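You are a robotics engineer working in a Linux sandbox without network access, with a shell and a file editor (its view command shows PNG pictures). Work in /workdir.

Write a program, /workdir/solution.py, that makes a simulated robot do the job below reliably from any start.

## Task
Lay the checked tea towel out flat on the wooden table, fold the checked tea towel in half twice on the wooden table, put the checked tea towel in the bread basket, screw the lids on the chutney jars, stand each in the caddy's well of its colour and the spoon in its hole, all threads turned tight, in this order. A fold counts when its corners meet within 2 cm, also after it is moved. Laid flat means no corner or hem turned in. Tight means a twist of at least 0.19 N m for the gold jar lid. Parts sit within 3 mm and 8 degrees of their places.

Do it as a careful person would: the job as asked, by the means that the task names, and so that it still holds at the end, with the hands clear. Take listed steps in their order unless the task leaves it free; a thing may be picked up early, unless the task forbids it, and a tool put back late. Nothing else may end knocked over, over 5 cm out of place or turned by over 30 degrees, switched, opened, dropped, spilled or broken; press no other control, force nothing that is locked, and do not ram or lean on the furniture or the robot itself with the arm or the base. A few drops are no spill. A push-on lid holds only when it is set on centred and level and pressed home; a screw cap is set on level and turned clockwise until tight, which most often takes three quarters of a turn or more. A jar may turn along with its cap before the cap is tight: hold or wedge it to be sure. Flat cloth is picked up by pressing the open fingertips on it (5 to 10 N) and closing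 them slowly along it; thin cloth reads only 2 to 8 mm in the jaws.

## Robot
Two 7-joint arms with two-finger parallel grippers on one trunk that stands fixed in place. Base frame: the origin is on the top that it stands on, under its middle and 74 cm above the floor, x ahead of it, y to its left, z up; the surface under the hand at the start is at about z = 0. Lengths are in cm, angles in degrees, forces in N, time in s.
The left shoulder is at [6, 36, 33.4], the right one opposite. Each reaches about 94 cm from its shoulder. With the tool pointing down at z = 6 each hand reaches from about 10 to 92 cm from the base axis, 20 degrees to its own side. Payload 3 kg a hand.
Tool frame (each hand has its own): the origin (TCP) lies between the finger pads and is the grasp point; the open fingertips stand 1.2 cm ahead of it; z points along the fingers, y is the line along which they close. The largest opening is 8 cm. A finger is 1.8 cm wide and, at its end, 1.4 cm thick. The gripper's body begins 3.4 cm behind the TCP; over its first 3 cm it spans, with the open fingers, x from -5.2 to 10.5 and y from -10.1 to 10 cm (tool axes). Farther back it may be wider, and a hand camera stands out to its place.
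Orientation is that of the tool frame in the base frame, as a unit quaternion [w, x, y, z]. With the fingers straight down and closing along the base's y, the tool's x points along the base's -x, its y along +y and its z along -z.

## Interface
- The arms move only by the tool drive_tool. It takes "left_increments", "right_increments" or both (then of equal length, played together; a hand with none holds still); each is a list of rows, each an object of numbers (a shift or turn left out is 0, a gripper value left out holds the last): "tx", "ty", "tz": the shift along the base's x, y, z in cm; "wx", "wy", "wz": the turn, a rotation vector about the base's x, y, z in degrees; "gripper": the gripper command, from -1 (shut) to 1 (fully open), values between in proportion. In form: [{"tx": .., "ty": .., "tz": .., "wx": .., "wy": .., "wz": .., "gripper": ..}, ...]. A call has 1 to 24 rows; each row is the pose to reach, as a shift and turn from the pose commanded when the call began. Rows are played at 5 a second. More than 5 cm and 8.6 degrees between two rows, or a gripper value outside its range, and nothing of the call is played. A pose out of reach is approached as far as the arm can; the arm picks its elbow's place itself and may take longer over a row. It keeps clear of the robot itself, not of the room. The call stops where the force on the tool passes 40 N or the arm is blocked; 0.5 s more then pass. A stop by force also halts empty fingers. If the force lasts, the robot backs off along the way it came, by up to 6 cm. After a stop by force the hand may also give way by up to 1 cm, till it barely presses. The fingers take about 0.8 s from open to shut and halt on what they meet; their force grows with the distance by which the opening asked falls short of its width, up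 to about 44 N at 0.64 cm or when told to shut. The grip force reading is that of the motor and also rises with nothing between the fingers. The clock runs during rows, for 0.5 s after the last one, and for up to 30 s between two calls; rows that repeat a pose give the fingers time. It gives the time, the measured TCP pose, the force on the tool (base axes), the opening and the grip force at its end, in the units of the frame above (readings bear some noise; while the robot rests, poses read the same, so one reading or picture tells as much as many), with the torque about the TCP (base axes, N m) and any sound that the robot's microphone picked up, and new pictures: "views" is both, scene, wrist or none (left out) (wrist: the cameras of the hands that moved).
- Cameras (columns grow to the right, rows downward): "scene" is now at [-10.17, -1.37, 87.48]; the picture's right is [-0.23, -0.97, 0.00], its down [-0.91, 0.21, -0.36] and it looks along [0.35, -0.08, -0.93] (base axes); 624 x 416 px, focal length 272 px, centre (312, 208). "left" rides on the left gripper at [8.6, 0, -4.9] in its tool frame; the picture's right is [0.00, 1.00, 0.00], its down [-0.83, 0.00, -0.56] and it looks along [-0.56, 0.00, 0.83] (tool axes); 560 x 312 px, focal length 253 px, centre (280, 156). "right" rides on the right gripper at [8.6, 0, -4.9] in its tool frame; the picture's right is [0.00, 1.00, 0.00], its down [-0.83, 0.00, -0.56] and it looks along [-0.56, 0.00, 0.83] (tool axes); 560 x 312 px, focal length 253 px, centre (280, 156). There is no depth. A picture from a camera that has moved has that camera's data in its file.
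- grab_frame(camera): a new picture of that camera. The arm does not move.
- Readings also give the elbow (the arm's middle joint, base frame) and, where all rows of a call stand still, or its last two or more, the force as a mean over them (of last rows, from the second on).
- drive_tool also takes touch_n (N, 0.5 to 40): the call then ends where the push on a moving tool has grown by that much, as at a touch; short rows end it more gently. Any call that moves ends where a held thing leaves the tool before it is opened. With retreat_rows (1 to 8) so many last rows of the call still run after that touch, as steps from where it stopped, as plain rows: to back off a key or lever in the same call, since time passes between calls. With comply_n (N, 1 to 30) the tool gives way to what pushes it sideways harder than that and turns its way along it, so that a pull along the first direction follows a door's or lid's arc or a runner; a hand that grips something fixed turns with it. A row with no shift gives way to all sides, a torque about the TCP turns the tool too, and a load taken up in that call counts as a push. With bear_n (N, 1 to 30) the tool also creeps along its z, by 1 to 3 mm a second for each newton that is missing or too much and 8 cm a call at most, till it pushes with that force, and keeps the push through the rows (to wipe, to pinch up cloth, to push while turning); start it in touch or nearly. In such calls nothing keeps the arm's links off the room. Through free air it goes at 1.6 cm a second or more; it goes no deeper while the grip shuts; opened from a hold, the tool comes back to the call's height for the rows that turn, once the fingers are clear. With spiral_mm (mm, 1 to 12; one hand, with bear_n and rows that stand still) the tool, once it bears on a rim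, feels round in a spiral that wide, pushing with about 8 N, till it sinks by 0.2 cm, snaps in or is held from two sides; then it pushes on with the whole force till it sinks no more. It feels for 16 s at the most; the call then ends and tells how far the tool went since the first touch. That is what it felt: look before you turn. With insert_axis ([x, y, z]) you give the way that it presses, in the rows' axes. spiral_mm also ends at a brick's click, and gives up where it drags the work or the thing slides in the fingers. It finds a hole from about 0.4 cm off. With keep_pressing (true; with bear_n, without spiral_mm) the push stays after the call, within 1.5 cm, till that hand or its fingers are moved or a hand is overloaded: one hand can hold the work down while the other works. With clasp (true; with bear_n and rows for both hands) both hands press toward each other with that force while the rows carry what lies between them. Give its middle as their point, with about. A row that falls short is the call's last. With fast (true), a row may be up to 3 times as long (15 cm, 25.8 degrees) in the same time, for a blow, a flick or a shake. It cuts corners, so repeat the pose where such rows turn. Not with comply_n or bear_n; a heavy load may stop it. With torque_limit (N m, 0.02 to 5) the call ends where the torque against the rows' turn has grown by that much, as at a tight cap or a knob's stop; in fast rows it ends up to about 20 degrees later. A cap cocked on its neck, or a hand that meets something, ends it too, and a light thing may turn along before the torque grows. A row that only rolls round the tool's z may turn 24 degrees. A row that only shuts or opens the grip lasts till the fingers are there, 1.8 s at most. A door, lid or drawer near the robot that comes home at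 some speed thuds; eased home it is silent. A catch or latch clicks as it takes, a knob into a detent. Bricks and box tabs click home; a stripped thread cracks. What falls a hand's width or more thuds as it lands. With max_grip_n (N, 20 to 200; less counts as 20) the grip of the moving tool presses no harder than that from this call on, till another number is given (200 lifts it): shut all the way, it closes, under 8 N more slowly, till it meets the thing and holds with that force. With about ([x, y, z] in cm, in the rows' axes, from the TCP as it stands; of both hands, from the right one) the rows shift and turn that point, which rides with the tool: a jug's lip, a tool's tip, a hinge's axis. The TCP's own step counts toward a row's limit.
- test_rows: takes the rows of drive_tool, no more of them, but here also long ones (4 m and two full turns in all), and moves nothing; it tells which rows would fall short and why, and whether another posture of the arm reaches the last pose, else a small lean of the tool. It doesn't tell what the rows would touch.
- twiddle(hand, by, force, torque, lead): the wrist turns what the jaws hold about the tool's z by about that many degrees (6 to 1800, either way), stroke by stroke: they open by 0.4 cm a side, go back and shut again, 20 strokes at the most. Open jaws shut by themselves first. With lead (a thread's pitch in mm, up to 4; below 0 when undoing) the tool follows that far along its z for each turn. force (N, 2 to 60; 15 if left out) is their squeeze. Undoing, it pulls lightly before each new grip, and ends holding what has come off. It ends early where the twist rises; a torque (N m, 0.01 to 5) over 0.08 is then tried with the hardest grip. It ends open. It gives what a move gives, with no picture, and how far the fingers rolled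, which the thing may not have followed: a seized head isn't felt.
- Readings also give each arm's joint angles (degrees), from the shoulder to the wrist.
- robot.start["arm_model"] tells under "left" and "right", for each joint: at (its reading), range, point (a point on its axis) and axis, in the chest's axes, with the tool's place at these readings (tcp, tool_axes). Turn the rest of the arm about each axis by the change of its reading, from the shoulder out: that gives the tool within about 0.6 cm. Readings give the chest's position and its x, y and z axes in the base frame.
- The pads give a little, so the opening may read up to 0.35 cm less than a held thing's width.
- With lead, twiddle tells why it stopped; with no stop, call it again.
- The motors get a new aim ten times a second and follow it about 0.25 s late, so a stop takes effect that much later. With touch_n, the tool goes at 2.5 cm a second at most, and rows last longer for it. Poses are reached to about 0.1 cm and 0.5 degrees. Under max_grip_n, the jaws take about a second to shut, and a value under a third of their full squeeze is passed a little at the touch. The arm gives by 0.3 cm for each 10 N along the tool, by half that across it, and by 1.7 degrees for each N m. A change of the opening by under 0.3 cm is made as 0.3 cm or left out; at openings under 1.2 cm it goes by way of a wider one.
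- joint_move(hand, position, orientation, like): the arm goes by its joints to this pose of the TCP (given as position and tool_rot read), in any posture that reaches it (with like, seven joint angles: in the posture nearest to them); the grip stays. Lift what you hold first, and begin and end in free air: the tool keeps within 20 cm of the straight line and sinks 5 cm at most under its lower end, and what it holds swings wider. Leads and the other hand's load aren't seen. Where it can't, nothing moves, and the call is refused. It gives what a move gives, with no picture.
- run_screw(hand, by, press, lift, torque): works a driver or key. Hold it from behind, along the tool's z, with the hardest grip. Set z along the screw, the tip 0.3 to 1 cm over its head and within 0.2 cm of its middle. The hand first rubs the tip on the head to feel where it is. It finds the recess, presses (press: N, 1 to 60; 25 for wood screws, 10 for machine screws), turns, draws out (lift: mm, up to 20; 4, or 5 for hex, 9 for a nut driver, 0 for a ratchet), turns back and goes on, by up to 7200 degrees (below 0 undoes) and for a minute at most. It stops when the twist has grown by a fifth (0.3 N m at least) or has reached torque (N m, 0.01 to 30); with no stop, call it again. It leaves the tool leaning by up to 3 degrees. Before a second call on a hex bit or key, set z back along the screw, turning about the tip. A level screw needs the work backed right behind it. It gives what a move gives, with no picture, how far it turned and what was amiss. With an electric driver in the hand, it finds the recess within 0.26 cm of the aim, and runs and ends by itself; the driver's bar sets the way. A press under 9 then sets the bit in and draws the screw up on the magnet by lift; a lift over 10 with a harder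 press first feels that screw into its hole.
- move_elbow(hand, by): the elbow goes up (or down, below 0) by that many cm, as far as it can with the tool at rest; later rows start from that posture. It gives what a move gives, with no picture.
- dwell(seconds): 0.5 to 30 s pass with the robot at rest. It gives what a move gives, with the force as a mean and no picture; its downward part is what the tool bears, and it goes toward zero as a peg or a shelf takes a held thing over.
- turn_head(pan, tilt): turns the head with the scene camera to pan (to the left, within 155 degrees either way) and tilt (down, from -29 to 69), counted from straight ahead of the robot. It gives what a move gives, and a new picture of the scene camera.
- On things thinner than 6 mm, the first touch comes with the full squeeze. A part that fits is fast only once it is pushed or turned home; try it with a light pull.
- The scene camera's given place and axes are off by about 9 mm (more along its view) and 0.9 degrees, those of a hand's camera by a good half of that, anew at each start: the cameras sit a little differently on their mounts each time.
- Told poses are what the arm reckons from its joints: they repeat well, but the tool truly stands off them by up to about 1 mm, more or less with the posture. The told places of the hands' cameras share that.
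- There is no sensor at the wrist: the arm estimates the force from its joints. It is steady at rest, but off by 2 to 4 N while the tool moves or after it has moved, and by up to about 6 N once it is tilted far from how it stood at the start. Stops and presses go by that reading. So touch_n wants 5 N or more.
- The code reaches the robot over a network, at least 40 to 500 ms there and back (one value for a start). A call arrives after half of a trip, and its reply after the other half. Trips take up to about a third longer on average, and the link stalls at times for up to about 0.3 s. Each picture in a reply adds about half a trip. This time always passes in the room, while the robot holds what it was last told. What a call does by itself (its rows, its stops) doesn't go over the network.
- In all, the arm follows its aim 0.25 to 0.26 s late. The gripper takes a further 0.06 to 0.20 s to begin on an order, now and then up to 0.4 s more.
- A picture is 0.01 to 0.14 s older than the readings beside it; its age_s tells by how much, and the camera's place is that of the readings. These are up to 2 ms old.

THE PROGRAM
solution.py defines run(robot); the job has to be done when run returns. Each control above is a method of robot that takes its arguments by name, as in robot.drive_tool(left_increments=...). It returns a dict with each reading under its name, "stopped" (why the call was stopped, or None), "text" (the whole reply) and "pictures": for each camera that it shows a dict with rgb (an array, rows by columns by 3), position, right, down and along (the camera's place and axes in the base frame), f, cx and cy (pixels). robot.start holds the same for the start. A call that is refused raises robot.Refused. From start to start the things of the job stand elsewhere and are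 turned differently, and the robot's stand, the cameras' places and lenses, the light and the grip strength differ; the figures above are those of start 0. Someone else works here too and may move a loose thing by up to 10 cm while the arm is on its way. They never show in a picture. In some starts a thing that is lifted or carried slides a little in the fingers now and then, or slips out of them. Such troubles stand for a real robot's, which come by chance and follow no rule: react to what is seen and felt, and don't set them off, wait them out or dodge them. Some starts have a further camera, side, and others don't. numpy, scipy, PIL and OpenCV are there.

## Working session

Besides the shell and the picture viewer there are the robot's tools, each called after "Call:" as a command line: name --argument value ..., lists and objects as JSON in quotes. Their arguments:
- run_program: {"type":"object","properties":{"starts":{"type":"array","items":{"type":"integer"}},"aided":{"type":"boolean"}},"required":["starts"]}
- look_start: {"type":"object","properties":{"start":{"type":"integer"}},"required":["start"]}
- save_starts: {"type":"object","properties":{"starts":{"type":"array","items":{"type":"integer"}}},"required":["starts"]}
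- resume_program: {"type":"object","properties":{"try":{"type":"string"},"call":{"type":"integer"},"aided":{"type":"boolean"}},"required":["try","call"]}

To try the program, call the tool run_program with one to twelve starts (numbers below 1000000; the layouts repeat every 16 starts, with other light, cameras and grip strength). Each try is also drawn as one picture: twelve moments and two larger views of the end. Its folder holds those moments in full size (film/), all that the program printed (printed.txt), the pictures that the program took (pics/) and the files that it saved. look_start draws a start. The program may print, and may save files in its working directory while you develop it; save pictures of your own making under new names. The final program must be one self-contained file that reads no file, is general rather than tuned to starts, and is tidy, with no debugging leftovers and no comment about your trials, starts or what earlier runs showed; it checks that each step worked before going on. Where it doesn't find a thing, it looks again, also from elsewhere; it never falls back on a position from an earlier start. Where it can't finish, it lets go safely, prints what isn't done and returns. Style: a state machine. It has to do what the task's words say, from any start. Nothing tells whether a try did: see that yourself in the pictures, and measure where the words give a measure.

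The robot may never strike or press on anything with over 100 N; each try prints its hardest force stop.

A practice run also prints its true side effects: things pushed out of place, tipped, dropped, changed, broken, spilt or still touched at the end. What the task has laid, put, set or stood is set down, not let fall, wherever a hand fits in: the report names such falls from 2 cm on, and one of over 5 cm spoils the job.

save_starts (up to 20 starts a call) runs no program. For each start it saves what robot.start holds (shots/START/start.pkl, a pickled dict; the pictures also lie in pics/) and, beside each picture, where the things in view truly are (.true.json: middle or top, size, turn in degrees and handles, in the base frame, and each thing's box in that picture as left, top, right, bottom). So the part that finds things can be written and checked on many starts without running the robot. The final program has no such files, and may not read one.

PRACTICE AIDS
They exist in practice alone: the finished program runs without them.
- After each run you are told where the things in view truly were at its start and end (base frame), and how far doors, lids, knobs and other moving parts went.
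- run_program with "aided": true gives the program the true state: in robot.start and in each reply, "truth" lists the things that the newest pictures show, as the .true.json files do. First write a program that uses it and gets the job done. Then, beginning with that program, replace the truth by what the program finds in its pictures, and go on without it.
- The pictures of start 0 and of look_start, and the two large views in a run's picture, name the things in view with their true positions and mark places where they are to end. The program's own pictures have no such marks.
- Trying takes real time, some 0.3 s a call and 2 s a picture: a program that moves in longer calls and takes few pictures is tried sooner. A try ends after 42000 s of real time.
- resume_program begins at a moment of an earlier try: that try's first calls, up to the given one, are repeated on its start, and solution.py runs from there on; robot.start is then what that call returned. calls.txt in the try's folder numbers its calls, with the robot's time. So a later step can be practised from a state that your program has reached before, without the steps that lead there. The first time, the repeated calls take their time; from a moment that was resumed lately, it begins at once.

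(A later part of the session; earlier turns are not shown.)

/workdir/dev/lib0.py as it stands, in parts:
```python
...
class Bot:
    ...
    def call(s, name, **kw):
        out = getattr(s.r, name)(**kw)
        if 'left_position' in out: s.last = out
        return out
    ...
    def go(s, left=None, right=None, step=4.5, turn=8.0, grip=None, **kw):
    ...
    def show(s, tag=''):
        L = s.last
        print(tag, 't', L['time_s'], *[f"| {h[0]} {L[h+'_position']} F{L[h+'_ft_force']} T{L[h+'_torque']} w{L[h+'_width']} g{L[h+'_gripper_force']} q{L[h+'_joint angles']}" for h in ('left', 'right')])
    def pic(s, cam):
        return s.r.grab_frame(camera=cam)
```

Call:
run_program --starts '[0]' --aided true

```text
start 0: the program ran to its end; ended at 11 s after 6 calls; force stops 0; side effects: none; picture: runs/003_start0/film.png
truly, at the start (base frame, cm): checked tea towel middle [22.6, -24.2, 1.8], its own corners [[19.6, -16.6, 0.1], [14.1, -22.2, 2.0], [29.0, -35.4, 0.3], [36.9, -20.6, 0.1]], 31% lying open; wooden table top [36.9, -26.2, 0.0], turned -90.0 degrees; wooden caddy middle [22.1, 2.3, 1.2], turned -101.0 degrees; cilantro chutney jar middle [30.8, 18.6, 3.0], turned -85.0 degrees; tomato chutney jar middle [23.0, 18.0, 3.0], turned -85.0 degrees; chutney spoon middle [19.4, 14.4, 6.3], turned -85.0 degrees; gold jar lid middle [15.2, 17.3, 1.1], turned -85.0 degrees; gold jar lid middle [7.4, 16.6, 1.1], turned -85.0 degrees; bread basket middle [20.7, -56.4, 2.0], turned -77.0 degrees; leaflet middle [64.6, -24.0, 13.3], turned -90.0 degrees
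truly, at the end (base frame, cm): checked tea towel middle [22.6, -24.2, 1.8], its own corners [[19.6, -16.6, 0.1], [14.1, -22.2, 2.0], [29.0, -35.4, 0.3], [36.9, -20.6, 0.1]], 31% lying open; wooden table top [36.9, -26.2, 0.0], turned -90.0 degrees; wooden caddy middle [22.1, 2.3, 1.2], turned -101.0 degrees; cilantro chutney jar middle [30.8, 18.6, 3.0], turned -85.0 degrees; tomato chutney jar middle [23.0, 18.0, 3.0], turned -85.0 degrees; chutney spoon middle [19.4, 14.4, 6.3], turned -85.0 degrees; gold jar lid middle [15.2, 17.3, 1.1], turned -85.0 degrees; gold jar lid middle [7.4, 16.6, 1.1], turned -85.0 degrees; narrow dish middle [19.1, 17.6, 1.3], turned -85.0 degrees; leaflet middle [64.6, -24.0, 13.3], turned -90.0 degrees; bread basket middle [20.7, -56.4, 2.0], turned -77.0 degrees
t': 0, 'foot_top_z': [0.4, 5.6]}, {'name': 'chutney spoon', 'centre': [19.4, 14.4, 6.3], 'size': [2.1, 0.8, 11.9], 'yaw': -85.0, 'tilt': 0, 'foot_top_z': [0.4, 12.3]}, {'name': 'gold jar lid', 'centre': [15.2, 17.3, 1.1], 'size': [5.4, 5.4, 1.4], 'yaw': -85.0, 'tilt': 0, 'foot_top_z': [0.4, 1.8]}, {'name': 'gold jar lid', 'centre': [7.4, 16.6, 1.1], 'size': [5.4, 5.4, 1.4], 'yaw': -85.0, 'tilt': 0, 'foot_top_z': [0.4, 1.8]}, {'name': 'narrow dish', 'centre': [19.1, 17.6, 1.3], 'size': [9.5, 32.0, 2.6], 'yaw': -85.0, 'tilt': 0, 'foot_top_z': [0.0, 2.6]}, {'name': 'leaflet', 'centre': [64.6, -24.0, 13.3], 'size': [42.0, 19.3, 26.5], 'yaw': -90.0, 'tilt': 0, 'foot_top_z': [0.0, 26.5]}, {'name': 'bread basket', 'centre': [20.7, -56.4, 2.0], 'size': [23.0, 28.0, 4.0], 'yaw': -77.0, 'tilt': 0, 'foot_top_z': [0.0, 4.0]}], 'pictures': {}}
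{'stopped': None, 'text': 'taken', 'taken': '', 'truth': [{'name': 'checked tea towel', 'centre': [22.6, -24.2, 1.8], 'corners': [[16.7, -30.6, 1.6], [27.2, -39.4, 1.0], [36.9, -20.6, 0.1], [18.7, -11.8, 0.1]], 'top_z': 6.3, 'own_corners': [[19.6, -16.6, 0.1], [14.1, -22.2, 2.0], [29.0, -35.4, 0.3], [36.9, -20.6, 0.1]], 'lies_open': 0.31}, {'name': 'wooden table', 'top': [36.9, -26.2, 0.0], 'size': [153.4, 82.0], 'yaw': -90.0}, {'name': 'wooden caddy', 'centre': [22.1, 2.3, 1.2], 'size': [8.0, 15.6, 2.4], 'yaw': -101.0, 'tilt': 0, 'foot_top_z': [0.0, 2.4]}, {'name': 'cilantro chutney jar', 'centre': [30.8, 18.6, 3.0], 'size': [5.2, 5.2, 5.2], 'yaw': -85.0, 'tilt': 0, 'foot_top_z': [0.4, 5.6]}, {'name': 'tomato chutney jar', 'centre': [23.0, 18.0, 3.0], 'size': [5.2, 5.2, 5.2], 'yaw': -85.0, 'tilt': 0, 'foot_top_z': [0.4, 5.6]}, {'name': 'chutney spoon', 'centre': [19.4, 14.4, 6.3], 'size': [2.1, 0.8, 11.9], 'yaw': -85.0, 'tilt': 0, 'foot_top_z': [0.4, 12.3]}, {'name': 'gold jar lid', 'centre': [15.2, 17.3, 1.1], 'size': [5.4, 5.4, 1.4], 'yaw': -85.0, 'tilt': 0, 'foot_top_z': [0.4, 1.8]}, {'name': 'gold jar lid', 'centre': [7.4, 16.6, 1.1], 'size': [5.4, 5.4, 1.4], 'yaw': -85.0, 'tilt': 0, 'foot_top_z': [0.4, 1.8]}, {'name': 'narrow dish', 'centre': [19.1, 17.6, 1.3], 'size': [9.5, 32.0, 2.6], 'yaw': -85.0, 'tilt': 0, 'foot_top_z': [0.0, 2.6]}, {'name': 'leaflet', 'centre': [64.6, -24.0, 13.3], 'size': [42.0, 19.3, 26.5], 'yaw': -90.0, 'tilt': 0, 'foot_top_z': [0.0, 26.5]}, {'name': 'bread basket', 'centre': [20.7, -56.4, 2.0], 'size': [23.0, 28.0, 4.0], 'yaw': -77.0, 'tilt': 0, 'foot_top_z': [0.0, 4.0]}]}
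real 13.973464965820312
```

```bash
cd /workdir; ls -R runs/003_start0; cut -c1-900 runs/003_start0/printed.txt; cat runs/003_start0/calls.txt | cut -c1-300
```

```text
runs/003_start0:
calls.txt
film
film.png
pics
printed.txt
solution.py

runs/003_start0/film:
00_0s.png
01_0s.png
02_5s.png
03_5s.png
04_5s.png
05_10s.png
06_10s.png
07_11s.png
08_11s.png
09_11s.png
10_11s.png
11_11s.png

runs/003_start0/pics:
000_left.json
000_left.png
000_right.json
000_right.png
000_scene.json
000_scene.png
002_left.json
002_left.png
002_right.json
002_right.png
002_scene.json
002_scene.png
003_left.json
003_left.png
003_right.json
003_right.png
004_left.json
004_left.png
004_right.json
004_right.png
004_scene.json
004_scene.png
006_scene.json
006_scene.png
dict_keys(['stopped', 'text', 'time_s', 'left_position', 'left_tool_rot', 'left_ft_force', 'left_torque', 'left_width', 'left_gripper_force', 'left_joint angles', 'left_elbow', 'right_position', 'right_tool_rot', 'right_ft_force', 'right_torque', 'right_width', 'right_gripper_force', 'right_joint angles', 'right_elbow', 'chest position', 'chest axes', 'head pan, tilt', 'truth', 'pictures', 'arm_model'])
 t 2.2 | l [50.06, 9.93, 35.06] F[0.1, -1.9, 0.1] T[0.18, -0.2, 0.08] w8.0 g0.0 q[28.9, -6.9, 1.6, 123.7, 0.2, 63.1, 30.4] | r [44.98, -44.95, 35.02] F[-0.7, -0.3, 1.4] T[-0.04, -0.21, 0.1] w8.0 g0.0 q[-24.2, -27.3, 10.3, 143.0, 5.2, 63.9, -17.3]
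time_s: 2.2
left_position: [50.06, 9.93, 35.06]
left_tool_rot: [0.0, 0.0, 1.0, 0.0]
left_ft_force: [0.1, -1.9, 0.1]
left_torque: [0.18, -0.2, 0.08]
left_width: 8.0
left_gripper_force: 0.0
left_joint angles: [28.9, -6.9, 1.6, 123.7, 0.2, 63.1, 30.4]
left_elbow: [9.71, 33.69, 65.8]
right_position: [44.98, -44.95, 35.02]
right_tool_rot: [0.0, 0.0, 1.0, 0.0]
right_ft_force: [-0.7, -0.3, 1.4]
right_torque: [-0.04, -0.21, 0.1]
right_width: 8.0
right_gripper_force: 0.0
right_joint angles: [-24.2, -27.3, 10.3, 143.0, 5.2, 63.9, -17.3]
right_elbow: [-0.01, -31.72, 65.19]
left joints allow a turn about the tool's z of: [240.0, -90.0]
right joints allow a turn about the tool's z of: [180.0, -250.0]
chest position: [-0.01, -0.0, 33.4]
chest axes: [[1.0, 0.0, 0.0], [0.0, 1.0, 0.0], [0.0, 0.0, 1.0]]
head pan, tilt: [-13.2, 69.2]
{'stopped': None, 'time_s': 2.2, 'left_position': [50.06, 9.93, 35.06], 'left_tool_rot': [0.0, 0.0, 1.0, 0.0], 'left_ft_force': [0.1, -1.9, 0.1], 'left_torque': [0.18, -0.2, 0.08], 'left_width': 8.0, 'left_gripper_force': 0.0, 'left_joint angles': [28.9, -6.9, 1.6, 123.7, 0.2, 63.1, 30.4], 'left_elbow': [9.71, 33.69, 65.8], 'right_position': [44.98, -44.95, 35.02], 'right_tool_rot': [0.0, 0.0, 1.0, 0.0], 'right_ft_force': [-0.7, -0.3, 1.4], 'right_torque': [-0.04, -0.21, 0.1], 'right_width': 8.0, 'right_gripper_force': 0.0, 'right_joint angles': [-24.2, -27.3, 10.3, 143.0, 5.2, 63.9, -17.3], 'right_elbow': [-0.01, -31.72, 65.19], "left joints allow a turn about the tool's z of": [240.0, -90.0], "right joints allow a turn about the tool's z of": [180.0, -250.0], 'chest position': [-0.01, -0.0, 33.4], 'chest axes': [[1.0, 0.0, 0.0], [0.0, 1.0, 0.0], [0.0, 0.0, 1.0]], 'head pan, tilt': [-13
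 t 4.7 | l [27.98, 18.03, 24.9] F[0.1, -0.6, 0.3] T[0.12, 0.07, -0.03] w8.0 g0.1 q[30.2, -23.9, -0.4, 154.6, 14.9, 76.4, 23.0] | r [29.95, -24.01, 25.04] F[-0.3, -0.2, 0.6] T[0.13, -0.22, 0.01] w8.0 g0.0 q[-9.0, -28.7, 28.4, 154.7, 19.7, 82.1, 4.8]
time_s: 4.7
left_position: [27.98, 18.03, 24.9]
left_tool_rot: [-0.26, -0.001, 0.966, -0.001]
left_ft_force: [0.1, -0.6, 0.3]
left_torque: [0.12, 0.07, -0.03]
left_width: 8.0
left_gripper_force: 0.1
left_joint angles: [30.2, -23.9, -0.4, 154.6, 14.9, 76.4, 23.0]
left_elbow: [1.5, 38.71, 65.62]
right_position: [29.95, -24.01, 25.04]
right_tool_rot: [-0.258, 0.0, 0.966, -0.001]
right_ft_force: [-0.3, -0.2, 0.6]
right_torque: [0.13, -0.22, 0.01]
right_width: 8.0
right_gripper_force: 0.0
right_joint angles: [-9.0, -28.7, 28.4, 154.7, 19.7, 82.1, 4.8]
right_elbow: [-2.12, -30.68, 64.61]
left joints allow a turn about the tool's z of: [300.0, -100.0]
right joints allow a turn about the tool's z of: [140.0, -230.0]
chest position: [-0.02, -0.0, 33.4]
chest axes: [[1.0, 0.0001, 0.0], [-0.0001, 1.0, 0.0], [0.0, 0.0, 1.0]]
head pan, tilt: [-13.2, 69.2]
[{'name': 'checked tea towel', 'centre': [22.6, -24.2, 1.8], 'corners': [[16.7, -30.6, 1.6], [27.2, -39.4, 1.0], [36.9, -20.6, 0.1], [18.7, -11.8, 0.1]], 'top_z': 6.3, 'own_corners': [[19.6, -16.6, 0.1], [14.1, -22.2, 2.0], [29.0, -35.4, 0.3], [36.9, -20.6, 0.1]], 'lies_open': 0.31}, {'name': 'wooden table', 'top': [36.9, -26.2, 0.0], 'size': [153.4, 82.0], 'yaw': -90.0}, {'name': 'bread basket', 'top': [20.7, -56.4, 0.5], 'size': [20.2, 25.2], 'yaw': -77.0}, {'name': 'wooden caddy', 'centre': [22.1, 2.3, 1.2], 'size': [8.0, 15.6, 2.4], 'yaw': -101.0, 'tilt': 0, 'foot_top_z': [0.0, 2.4]}, {'name': 'cilantro chutney jar', 'centre': [30.8, 18.6, 3.0], 'size': [5.2, 5.2, 5.2], 'yaw': -85.0,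 'tilt': 0, 'foot_top_z': [0.4, 5.6]}, {'name': 'tomato chutney jar', 'centre': [23.0, 18.0, 3.0], 'size': [5.2, 5.2, 5.2], 'yaw': -85.0, 'tilt': 0, 'foot_top_z': [0.4, 5.6]}, {'name': 'chutney spoon', 'c
 t 8.0 | l [24.98, 3.03, 18.1] F[-0.4, 0.0, 0.3] T[0.04, -0.24, -0.01] w8.0 g0.2 q[39.9, -3.1, 11.1, 145.9, 27.0, 59.9, 32.6] | r [40.04, -22.04, 24.96] F[0.5, -1.4, 0.7] T[0.03, 0.03, 0.12] w8.0 g0.1 q[-5.8, -38.4, 38.6, 168.7, 28.9, 27.8, 6.0]
 t 10.2 | l [18.98, 11.43, 19.19] F[0.4, -1.1, 0.4] T[0.03, -0.04, -0.16] w8.0 g0.1 q[45.3, -32.5, 14.5, 170.9, 23.4, 50.0, 40.3] | r [29.49, -21.94, 21.26] F[0.3, -1.1, 1.1] T[-0.02, 0.16, 0.09] w8.0 g0.0 q[-22.3, -98.8, 72.8, 173.7, 76.3, 91.7, -16.0]
{'stopped': None, 'text': 'right hand would fall short: row 1, 2 (row 1: joint 2, 4 at its end (1 is at the shoulder); short by 14.9 cm and 0.0 degrees; no clear posture reaches the last pose from here; it does with the tool turned by [-15.0, 0.0, -2.0] degrees about the base axes)', 'right hand would fall short': 'row 1, 2 (row 1: joint 2, 4 at its end (1 is at the shoulder); short by 14.9 cm and 0.0 degrees; no clear posture reaches the last pose from here; it does with the tool turned by [-15.0, 0.0, -2.0] degrees about the base axes)', 'truth': [{'name': 'checked tea towel', 'centre': [22.6, -24.2, 1.8], 'corners': [[16.7, -30.6, 1.6], [27.2, -39.4, 1.0], [36.9, -20.6, 0.1], [18.7, -11.8, 0.1]], 'top_z': 6.3, 'own_corners': [[19.6, -16.6, 0.1], [14.1, -22.2, 2.0], [29.0, -35.4, 0.3], [36.9, -20.6, 0.1]], 'lies_open': 0.31}, {'name': 'wooden table', 'top': [36.9, -26.2, 0.0], 'size': 
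{'stopped': None, 'text': 'taken', 'taken': '', 'truth': [{'name': 'checked tea towel', 'centre': [22.6, -24.2, 1.8], 'corners': [[16.7, -30.6, 1.6], [27.2, -39.4, 1.0], [36.9, -20.6, 0.1], [18.7, -11.8, 0.1]], 'top_z': 6.3, 'own_corners': [[19.6, -16.6, 0.1], [14.1, -22.2, 2.0], [29.0, -35.4, 0.3], [36.9, -20.6, 0.1]], 'lies_open': 0.31}, {'name': 'wooden table', 'top': [36.9, -26.2, 0.0], 'size': [153.4, 82.0], 'yaw': -90.0}, {'name': 'wooden caddy', 'centre': [22.1, 2.3, 1.2], 'size': [8.0, 15.6, 2.4], 'yaw': -101.0, 'tilt': 0, 'foot_top_z': [0.0, 2.4]}, {'name': 'cilantro chutney jar', 'centre': [30.8, 18.6, 3.0], 'size': [5.2, 5.2, 5.2], 'yaw': -85.0, 'tilt': 0, 'foot_top_z': [0.4, 5.6]}, {'name': 'tomato chutney jar', 'centre': [23.0, 18.0, 3.0], 'size': [5.2, 5.2, 5.2], 'yaw': -85.0, 'tilt': 0, 'foot_top_z': [0.4, 5.6]}, {'name': 'chutney spoon', 'centre': [19.4, 14.4, 6.3], 'size
real 13.973464965820312
1 2.2 s drive_tool
2 4.7 s drive_tool
3 8.0 s drive_tool
4 10.2 s drive_tool
5 10.9 s test_rows
6 11.2 s grab_frame
```

View /workdir/runs/003_start0/film.png

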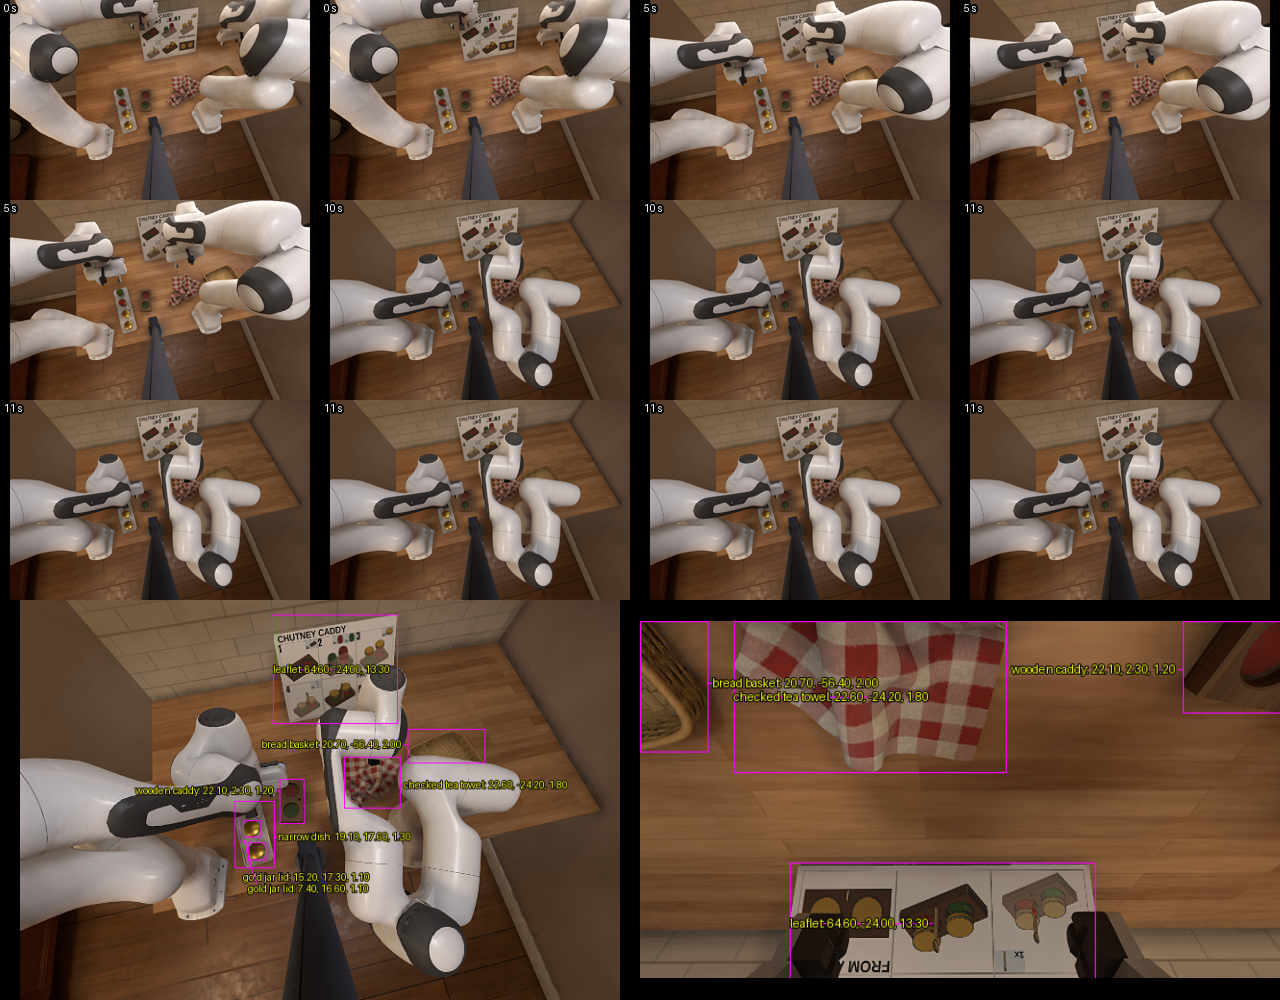

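```bash
cd /workdir; cat > dev/mont.py <<'E'
import sys, cv2, numpy as np
# usage: mont.py out cols scale files...
out, cols, sc = sys.argv[1], int(sys.argv[2]), float(sys.argv[3])
ims=[]
for f in sys.argv[4:]:
    im=cv2.imread(f); im=cv2.resize(im,None,fx=sc,fy=sc,interpolation=cv2.INTER_CUBIC if sc>1 else cv2.INTER_AREA)
    cv2.putText(im,'/'.join(f.split('/')[-3::2])[-34:],(3,12),0,0.4,(255,255,0),1); ims.append(im)
H=max(i.shape[0] for i in ims); W=max(i.shape[1] for i in ims)
ims=[cv2.copyMakeBorder(i,0,H-i.shape[0],0,W-i.shape[1],0) for i in ims]
while len(ims)%cols: ims.append(np.zeros_like(ims[0]))
cv2.imwrite(out,np.vstack([np.hstack(ims[i:i+cols]) for i in range(0,len(ims),cols)]))
E
P=runs/003_start0/pics; python3 dev/mont.py pics/m.png 2 1.3 $P/002_left.png $P/002_right.png $P/003_left.png $P/003_right.png $P/004_left.png $P/004_right.png
```

```text
(no output)
```

View /workdir/pics/m.png

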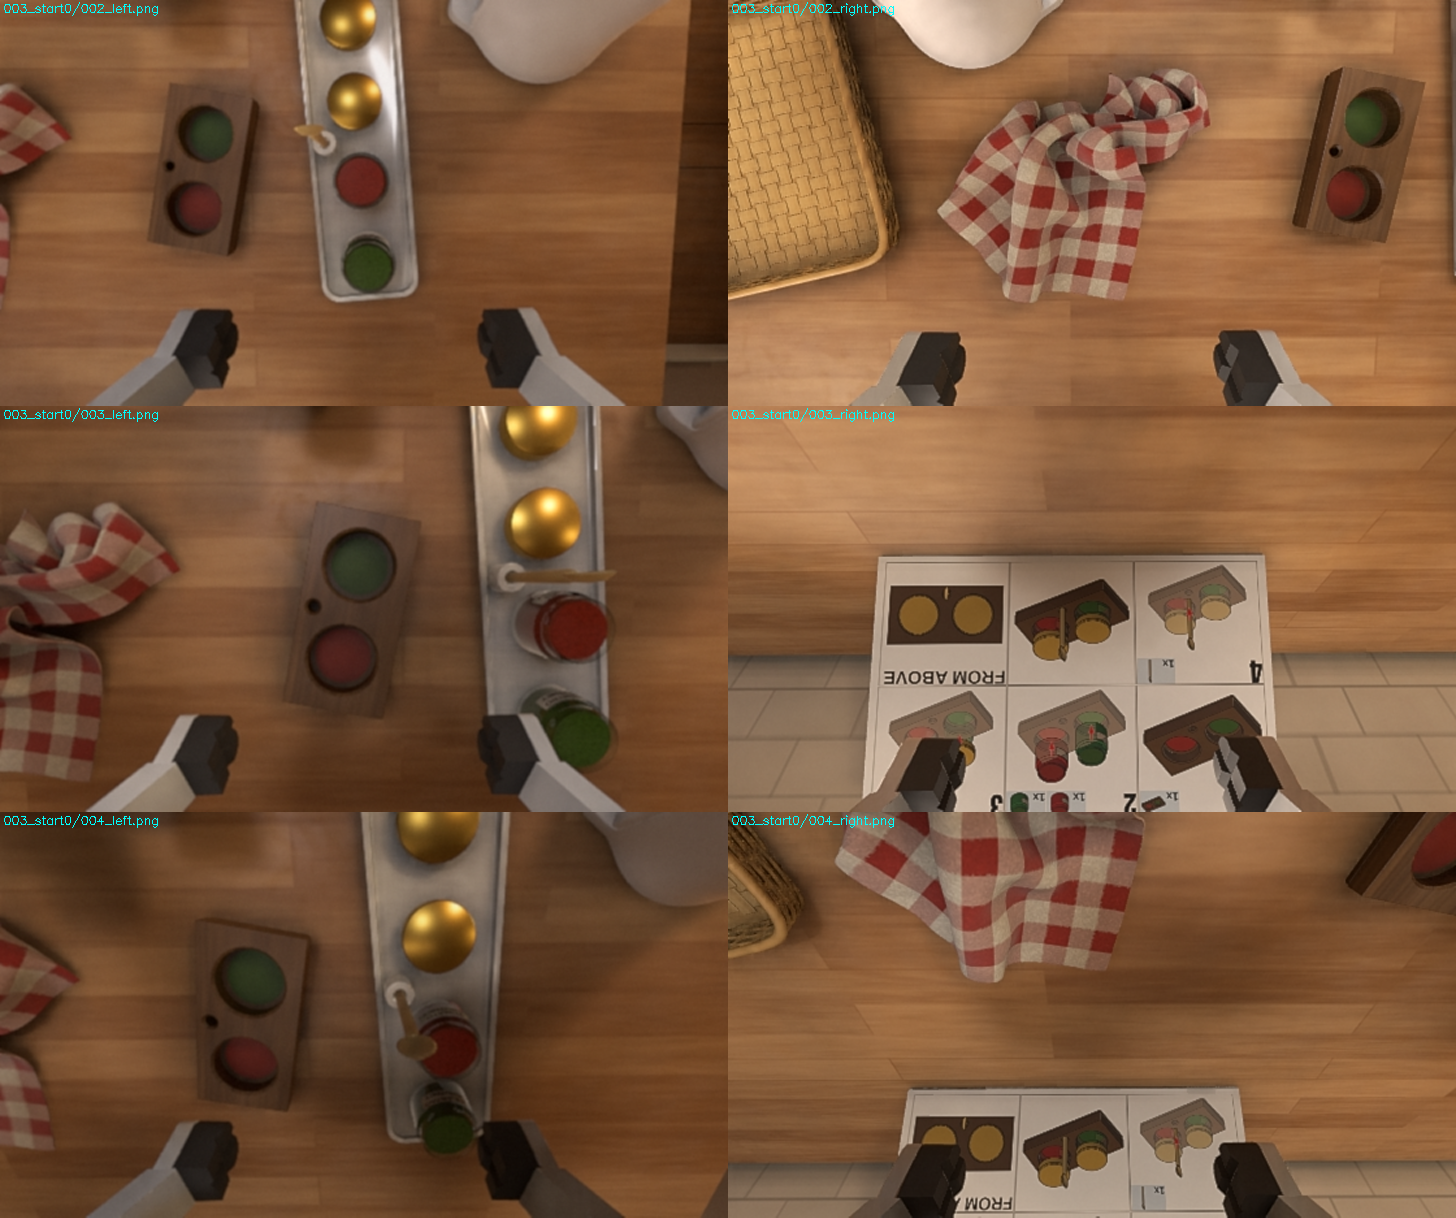

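```bash
cd /workdir; cat > dev/kin.py <<'E'
import numpy as np, pickle
from scipy.spatial.transform import Rotation as Rot
from scipy.optimize import least_squares
st=pickle.load(open('/workdir/shots/0/start.pkl','rb'))
AM=st['arm_model']; CH=np.array([0,0,33.4])
def rotm(a,t):
    K=np.array([[0,-a[2],a[1]],[a[2],0,-a[0]],[-a[1],a[0],0]]); return np.eye(3)+np.sin(t)*K+(1-np.cos(t))*K@K
def fk(h,q):
    m=AM[h]; R=np.eye(3); t=np.zeros(3); pts=[]; axs=[]
    for i in range(7):
        a=np.array(m['axis'][i]); a=a/np.linalg.norm(a); p=np.array(m['point'][i])
        pts.append(R@p+t+CH); axs.append(R@a)
        Ri=rotm(a,np.radians(q[i]-m['at'][i]))
        t=R@(p-Ri@p)+t; R=R@Ri
    return R@np.array(m['tcp'])+t+CH, R@np.array(m['tool_axes']).T, np.array(pts), np.array(axs)
def ik(h,p,R,q0,margin=3,w=0.002):
    rg=np.array(AM[h]['range']); lo=rg[:,0]+margin; hi=rg[:,1]-margin
    q0=np.clip(q0,lo+.01,hi-.01)
    def f(q):
        pp,RR,_,_=fk(h,q)
        return np.r_[pp-p, 20*Rot.from_matrix(RR@R.T).as_rotvec(), w*(q-q0)]
    r=least_squares(f,q0,bounds=(lo,hi))
    return r.x, np.linalg.norm(r.fun[:6])
def down(yaw=0.0, lean=0.0, roll=0.0):
    return (Rot.from_euler('z', yaw, degrees=True) * Rot.from_euler('y', -lean, degrees=True) * Rot.from_euler('x', roll, degrees=True)* Rot.from_quat([0, 1, 0, 0]))
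if __name__=='__main__':
    print(fk('left',[45.3, -32.5, 14.5, 170.9, 23.4, 50.0, 40.3])[:3])
    print(fk('right',[-22.3, -98.8, 72.8, 173.7, 76.3, 91.7, -16.0])[:3])
    for z in (1,6,12,20,30,40):
        s=''
        for r in (16,20,22,24,26,28,30,32,34,70,75,80):
            q,e=ik('right',np.array([6+r,-36,z]),down().as_matrix(),np.array([0,10,0,150,0,30,0.]))
            s+=f' r{r}:{e:.1f}({q[1]:.0f},{q[3]:.0f},{q[4]:.0f})'
        print(z,s)
E
python3 dev/kin.py
cat >> dev/lib0.py <<'E'

def tw(b):
    for t in b.last.get('truth', []):
        if 'towel' in t['name']: return t
def ptw(b, tag=''):
    t = tw(b)
    print(tag, 'towel', None if t is None else {k: t[k] for k in ('centre', 'own_corners', 'top_z', 'lies_open') if k in t}, [k for k in (t or {}) if k not in ('name','centre', 'own_corners', 'top_z', 'lies_open','corners','box')])
E
cat > dev/t2.py <<'E'
def run(robot):
    b = Bot(robot)
    t0=time.time()
    b.go(left=([40,15,35],down(0)), right=([40,-55,35],down(0)))
    robot.turn_head(pan=0,tilt=25)
    o=robot.turn_head(pan=-13,tilt=69)
    b.go(left=([36,-21,15],down(-45)),grip=0.0); b.show()
    b.go(left=([34.5,-22.5,4],down(-45)),views='wrist'); b.show()
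    o=b.go(left=([34.5,-22.5,0],down(-45)),step=0.5,touch_n=6); b.show(); print(o['text'])
    print('real', time.time()-t0)
    o=b.call('drive_tool',left_increments=[dict(gripper=0.0)]*3+[dict(gripper=float(g)) for g in np.linspace(0,-1,10)]+[dict(gripper=-1)]*2,bear_n=7,views='wrist'); b.show(); print(o['text'])
    print('real', time.time()-t0)
    b.go(left=([34.5,-22.5,10],down(-45)),step=2,views='both'); b.show(); ptw(b)
    b.go(left=([32,-22.5,30],down(-45)),step=2,views='both'); b.show(); ptw(b)
    print('real', time.time()-t0)
    b.go(left=([32,-18,52],down(-45)),right=([40,-55,25],down(90,40)),step=2,views='both'); b.show(); ptw(b)
    b.call('dwell',seconds=2); b.pic('scene'); b.last['truth']=b.pic('right')['truth']; ptw(b)
    print('real', time.time()-t0)
E
cat dev/lib0.py dev/t2.py > solution.py
```

```text
(array([19.04618092, 11.41192721, 19.21711052]), array([[-9.78230839e-01,  4.53185619e-03, -2.07470699e-01],
       [ 4.23563609e-03,  9.99989402e-01,  1.87284004e-03],
       [ 2.07477072e-01,  9.53215155e-04, -9.78239603e-01]]), array([[ 6.        , 36.        , 33.4       ],
       [ 6.        , 36.        , 33.4       ],
       [-5.94134618, 48.0705602 , 60.05354063],
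       [-2.67339307, 41.83260161, 64.34468909],
       [16.80327102, 17.08735123, 40.85896919],
       [16.80327102, 17.08735123, 40.85896919],
       [21.11500173, 11.38922246, 29.00074813]]))
(array([ 29.48261189, -21.95124098,  21.22614585]), array([[-0.98701338, -0.00144602,  0.16063371],
       [-0.00177483,  0.9999968 , -0.00190271],
       [-0.16063051, -0.00216345, -0.98701244]]), array([[  6.        , -36.        ,  33.4       ],
       [  6.        , -36.        ,  33.4       ],
       [-22.89507315, -24.14833741,  28.56084291],
       [-20.24128188, -16.71052555,  30.97188969],
       [ 17.80342004, -19.49888015,  40.2972012 ],
       [ 17.80342004, -19.49888015,  40.2972012 ],
       [ 27.87234452, -21.94122329,  31.09565134]]))
1  r16:0.0(21,171,133) r20:0.0(22,168,120) r22:0.0(21,165,115) r24:0.0(21,163,110) r26:0.0(21,161,103) r28:0.0(18,171,23) r30:0.0(18,169,0) r32:0.0(19,166,0) r34:0.0(20,163,0) r70:0.0(53,87,-0) r75:0.0(62,69,-0) r80:0.2(84,28,-0)
6  r16:0.0(6,171,140) r20:0.0(12,171,110) r22:0.0(23,169,100) r24:1.1(35,171,90) r26:0.0(19,171,79) r28:0.0(8,171,57) r30:0.0(5,171,29) r32:0.0(5,169,-0) r34:0.0(7,166,-0) r70:0.0(47,89,-0) r75:0.0(57,72,-0) r80:0.0(74,39,-0)
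12  r16:7.7(-96,171,-79) r20:5.0(-96,171,-84) r22:3.7(-96,171,-86) r24:2.4(-96,171,-89) r26:1.0(-89,171,-89) r28:0.0(-50,171,-74) r30:0.0(-23,171,-47) r32:0.0(-11,171,-0) r34:0.0(-7,167,-0) r70:0.0(41,90,-0) r75:0.0(51,73,-0) r80:0.0(67,43,-0)
20  r16:6.3(-96,171,-56) r20:3.8(-96,171,-63) r22:2.6(-96,171,-66) r24:1.3(-96,171,-70) r26:0.1(-96,171,-73) r28:0.0(-58,171,-54) r30:0.0(-36,171,-25) r32:0.0(-28,169,0) r34:0.0(-24,165,-0) r70:0.0(34,89,-0) r75:0.0(45,71,-0) r80:0.0(63,39,-0)
30  r16:1.8(-96,171,-34) r20:0.0(-94,171,-41) r22:0.0(-77,171,-31) r24:0.0(-61,171,0) r26:0.0(-56,168,0) r28:0.0(-50,166,0) r30:0.0(-45,163,0) r32:0.0(-40,160,0) r34:0.0(-36,158,0) r70:0.0(29,83,-0) r75:0.0(41,63,-0) r80:0.9(62,27,-0)
40  r16:0.0(-80,162,0) r20:0.0(-71,159,0) r22:0.0(-66,158,0) r24:0.0(-61,156,0) r26:0.0(-57,154,0) r28:0.0(-52,152,0) r30:0.0(-48,150,0) r32:0.0(-44,148,0) r34:0.0(-40,145,0) r70:0.0(28,70,-0) r75:0.0(47,38,-0) r80:2.9(55,27,-0)
```

Call:
run_program --starts '[4]' --aided true

```text
start 4: the program ran to its end; ended at 39 s after 13 calls; force stops 0; side effects: naan towel is still touched; picture: runs/004_start4/film.png
truly, at the start (base frame, cm): checked tea towel middle [22.6, -24.2, 1.8], its own corners [[19.6, -16.6, 0.1], [14.1, -22.2, 2.0], [29.0, -35.4, 0.3], [36.9, -20.6, 0.1]], 31% lying open; wooden table top [36.9, -26.2, 0.0], turned -90.0 degrees; bread basket top [20.5, -56.4, 0.5], turned -84.0 degrees; wooden caddy middle [23.6, 2.9, 1.2], turned -89.0 degrees; cilantro chutney jar middle [30.8, 17.1, 3.0], turned -97.0 degrees; tomato chutney jar middle [23.0, 18.1, 3.0], turned -97.0 degrees; chutney spoon middle [18.8, 15.4, 6.3], turned -97.0 degrees; gold jar lid middle [15.3, 19.1, 1.1], turned -97.0 degrees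; gold jar lid middle [7.6, 20.1, 1.1], turned -97.0 degrees; leaflet middle [64.7, -18.5, 13.3], turned -90.0 degrees; bread basket middle [20.5, -56.4, 2.0], turned -84.0 degrees
truly, at the end (base frame, cm): checked tea towel middle [31.2, -17.3, 28.4], its own corners [[32.5, -17.4, 16.5], [26.3, -20.3, 5.2], [31.8, -25.5, 25.2], [32.9, -17.9, 49.7]], 14% lying open; wooden table top [36.9, -26.2, 0.0], turned -90.0 degrees; bread basket top [20.5, -56.4, 0.5], turned -84.0 degrees; wooden caddy middle [23.6, 2.9, 1.2], turned -89.0 degrees; cilantro chutney jar middle [30.8, 17.1, 3.0], turned -97.0 degrees; tomato chutney jar middle [23.0, 18.1, 3.0], turned -97.0 degrees; chutney spoon middle [18.8, 15.4, 6.3], turned -97.0 degrees; gold jar lid middle [15.3, 19.1, 1.1], turned -97.0 degrees; gold jar lid middle [7.6, 20.1, 1.1], turned -97.0 degrees; bread basket middle [20.5, -56.4, 2.0], turned -84.0 degrees
[-0.1, -0.2, 0.4] T[0.13, -0.03, 0.03] w7.99 g0.1 q[-25.4, -28.9, -3.5, 144.8, -2.0, 64.0, -27.7]
time_s: 24.6
left_position: [34.62, -22.58, 1.35]
left_tool_rot: [0.002, 0.384, 0.923, -0.003]
left_ft_force: [-0.9, 0.1, 8.8]
left_mean force: [-0.22, 0.46, 6.86]
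left_torque: [0.09, 0.0, 0.06]
left_width: 0.27
left_gripper_force: 11.0
left_joint angles: [53.7, 46.4, 10.7, 100.9, -13.7, 33.7, 27.3]
left_elbow: [21.6, 12.2, 49.29]
right_position: [40.02, -55.02, 35.0]
right_tool_rot: [0.0, -0.001, 1.0, -0.001]
right_ft_force: [-0.1, -0.2, 0.4]
right_mean force: [-0.14, -0.22, 0.4]
right_torque: [0.13, -0.03, 0.03]
right_width: 7.99
right_gripper_force: 0.1
right_joint angles: [-25.4, -28.9, -3.5, 144.8, -2.0, 64.0, -27.7]
right_elbow: [-1.49, -33.0, 65.01]
left joints allow a turn about the tool's z of: [260.0, -130.0]
chest position: [-0.0, -0.01, 33.4]
chest axes: [[1.0, 0.0, 0.0001], [0.0, 1.0, -0.0001], [-0.0001, 0.0001, 1.0]]
head pan, tilt: [-12.9, 68.8]
real 42.80345153808594
 t 26.7 | l [34.37, -22.41, 9.55] F[0.2, 0.3, -1.2] T[0.01, 0.19, 0.02] w0.27 g11.2 q[52.3, 36.4, 12.7, 104.0, -11.9, 41.0, 26.4] | r [40.02, -55.02, 34.99] F[-0.1, -0.3, 0.4] T[0.13, -0.02, 0.02] w7.99 g0.0 q[-25.4, -28.9, -3.5, 144.8, -1.9, 64.1, -27.7]
 towel {'centre': [22.9, -24.0, 2.5], 'own_corners': [[19.6, -16.6, 0.1], [14.1, -22.2, 2.0], [29.0, -35.4, 0.3], [35.4, -22.2, 7.4]], 'top_z': 9.4, 'lies_open': 0.31} []
 t 30.8 | l [32.01, -22.53, 30.04] F[-0.5, 1.1, -2.8] T[-0.02, 0.17, -0.07] w0.27 g10.6 q[50.7, 18.3, 17.2, 99.6, -6.0, 63.2, 25.0] | r [40.02, -55.02, 35.0] F[-0.2, -0.3, 0.3] T[0.14, -0.02, 0.02] w7.99 g0.0 q[-25.3, -28.9, -3.5, 144.8, -2.0, 64.0, -27.7]
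 towel {'centre': [26.8, -21.4, 9.3], 'own_corners': [[20.1, -17.2, 0.1], [14.1, -22.3, 1.9], [31.8, -30.2, 3.3], [33.0, -22.4, 27.8]], 'top_z': 29.9, 'lies_open': 0.2} []
real 64.71201729774475
 t 34.6 | l [31.97, -18.05, 51.99] F[1.8, -0.3, -0.8] T[0.09, 0.21, -0.05] w0.27 g11.0 q[48.3, 9.4, 18.2, 79.3, -2.9, 91.9, 21.3] | r [39.96, -54.98, 25.02] F[-0.6, 1.7, 0.9] T[-0.3, -0.1, 0.02] w7.99 g0.1 q[0.2, -6.5, -42.1, 137.8, 25.6, 76.5, -143.8]
 towel {'centre': [31.3, -17.1, 28.4], 'own_corners': [[34.4, -15.9, 16.5], [26.8, -20.7, 5.2], [32.7, -25.2, 25.0], [32.9, -17.9, 49.7]], 'top_z': 51.8, 'lies_open': 0.14} []
 towel {'centre': [31.1, -17.4, 28.4], 'own_corners': [[32.6, -17.1, 16.4], [26.4, -20.8, 5.2], [31.8, -25.6, 25.2], [32.9, -17.9, 49.7]], 'top_z': 51.8, 'lies_open': 0.14} []
real 96.3793556690216
```

```bash
cd /workdir; ls runs/004_start4/pics | grep png; grep -E '^ t|^real|stopped|touch' runs/004_start4/printed.txt | cut -c1-200;  P=runs/004_start4/pics; python3 dev/mont.py pics/m.png 3 0.9 $(ls $P/*.png | grep -v 000_)
```

```text
000_left.png
000_right.png
000_scene.png
000_side.png
002_scene.png
003_scene.png
005_left.png
008_left.png
010_left.png
010_scene.png
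011_left.png
011_scene.png
012_left.png
012_right.png
012_scene.png
014_scene.png
015_right.png
 t 10.5 | l [35.99, -20.88, 15.07] F[0.4, 0.0, 1.8] T[0.11, 0.01, 0.11] w4.0 g0.1 q[49.5, 29.7, 13.8, 105.9, -9.4, 45.5, 23.3] | r [40.02, -55.02, 34.99] F[0.1, 0.0, 0.1] T[0.14, 0.01, 0.0] w7.99 g0.0
 t 12.1 | l [34.5, -22.44, 3.93] F[1.3, 1.2, 0.3] T[-0.09, 0.36, 0.23] w4.0 g0.0 q[53.2, 43.0, 11.3, 102.2, -13.0, 36.1, 27.2] | r [40.01, -55.04, 35.0] F[-0.1, -0.2, 0.4] T[0.12, -0.02, 0.03] w7.99 g
STOP stopped in row 7 (left hand): the force on the tool changed by as much as was asked; the commanded pose now lies on the row's line, as far along as the tool got
 t 14.6 | l [34.51, -22.56, 1.36] F[0.3, 0.6, 2.9] T[0.16, 0.16, 0.14] w4.0 g0.1 q[53.8, 46.3, 10.6, 100.8, -13.6, 34.2, 27.6] | r [40.02, -55.02, 35.0] F[0.0, -0.2, 0.4] T[0.12, -0.01, 0.02] w7.99 g0
stopped in row 7 (left hand): the force on the tool changed by as much as was asked; the commanded pose now lies on the row's line, as far along as the tool got
real 12.794087171554565
 t 24.6 | l [34.62, -22.58, 1.35] F[-0.9, 0.1, 8.8] T[0.09, 0.0, 0.06] w0.27 g11.0 q[53.7, 46.4, 10.7, 100.9, -13.7, 33.7, 27.3] | r [40.02, -55.02, 35.0] F[-0.1, -0.2, 0.4] T[0.13, -0.03, 0.03] w7.99
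real 42.80345153808594
 t 26.7 | l [34.37, -22.41, 9.55] F[0.2, 0.3, -1.2] T[0.01, 0.19, 0.02] w0.27 g11.2 q[52.3, 36.4, 12.7, 104.0, -11.9, 41.0, 26.4] | r [40.02, -55.02, 34.99] F[-0.1, -0.3, 0.4] T[0.13, -0.02, 0.02] w7.
 towel {'centre': [22.9, -24.0, 2.5], 'own_corners': [[19.6, -16.6, 0.1], [14.1, -22.2, 2.0], [29.0, -35.4, 0.3], [35.4, -22.2, 7.4]], 'top_z': 9.4, 'lies_open': 0.31} []
 t 30.8 | l [32.01, -22.53, 30.04] F[-0.5, 1.1, -2.8] T[-0.02, 0.17, -0.07] w0.27 g10.6 q[50.7, 18.3, 17.2, 99.6, -6.0, 63.2, 25.0] | r [40.02, -55.02, 35.0] F[-0.2, -0.3, 0.3] T[0.14, -0.02, 0.02] w7
 towel {'centre': [26.8, -21.4, 9.3], 'own_corners': [[20.1, -17.2, 0.1], [14.1, -22.3, 1.9], [31.8, -30.2, 3.3], [33.0, -22.4, 27.8]], 'top_z': 29.9, 'lies_open': 0.2} []
real 64.71201729774475
 t 34.6 | l [31.97, -18.05, 51.99] F[1.8, -0.3, -0.8] T[0.09, 0.21, -0.05] w0.27 g11.0 q[48.3, 9.4, 18.2, 79.3, -2.9, 91.9, 21.3] | r [39.96, -54.98, 25.02] F[-0.6, 1.7, 0.9] T[-0.3, -0.1, 0.02] w7.99
 towel {'centre': [31.3, -17.1, 28.4], 'own_corners': [[34.4, -15.9, 16.5], [26.8, -20.7, 5.2], [32.7, -25.2, 25.0], [32.9, -17.9, 49.7]], 'top_z': 51.8, 'lies_open': 0.14} []
 towel {'centre': [31.1, -17.4, 28.4], 'own_corners': [[32.6, -17.1, 16.4], [26.4, -20.8, 5.2], [31.8, -25.6, 25.2], [32.9, -17.9, 49.7]], 'top_z': 51.8, 'lies_open': 0.14} []
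real 96.3793556690216
```

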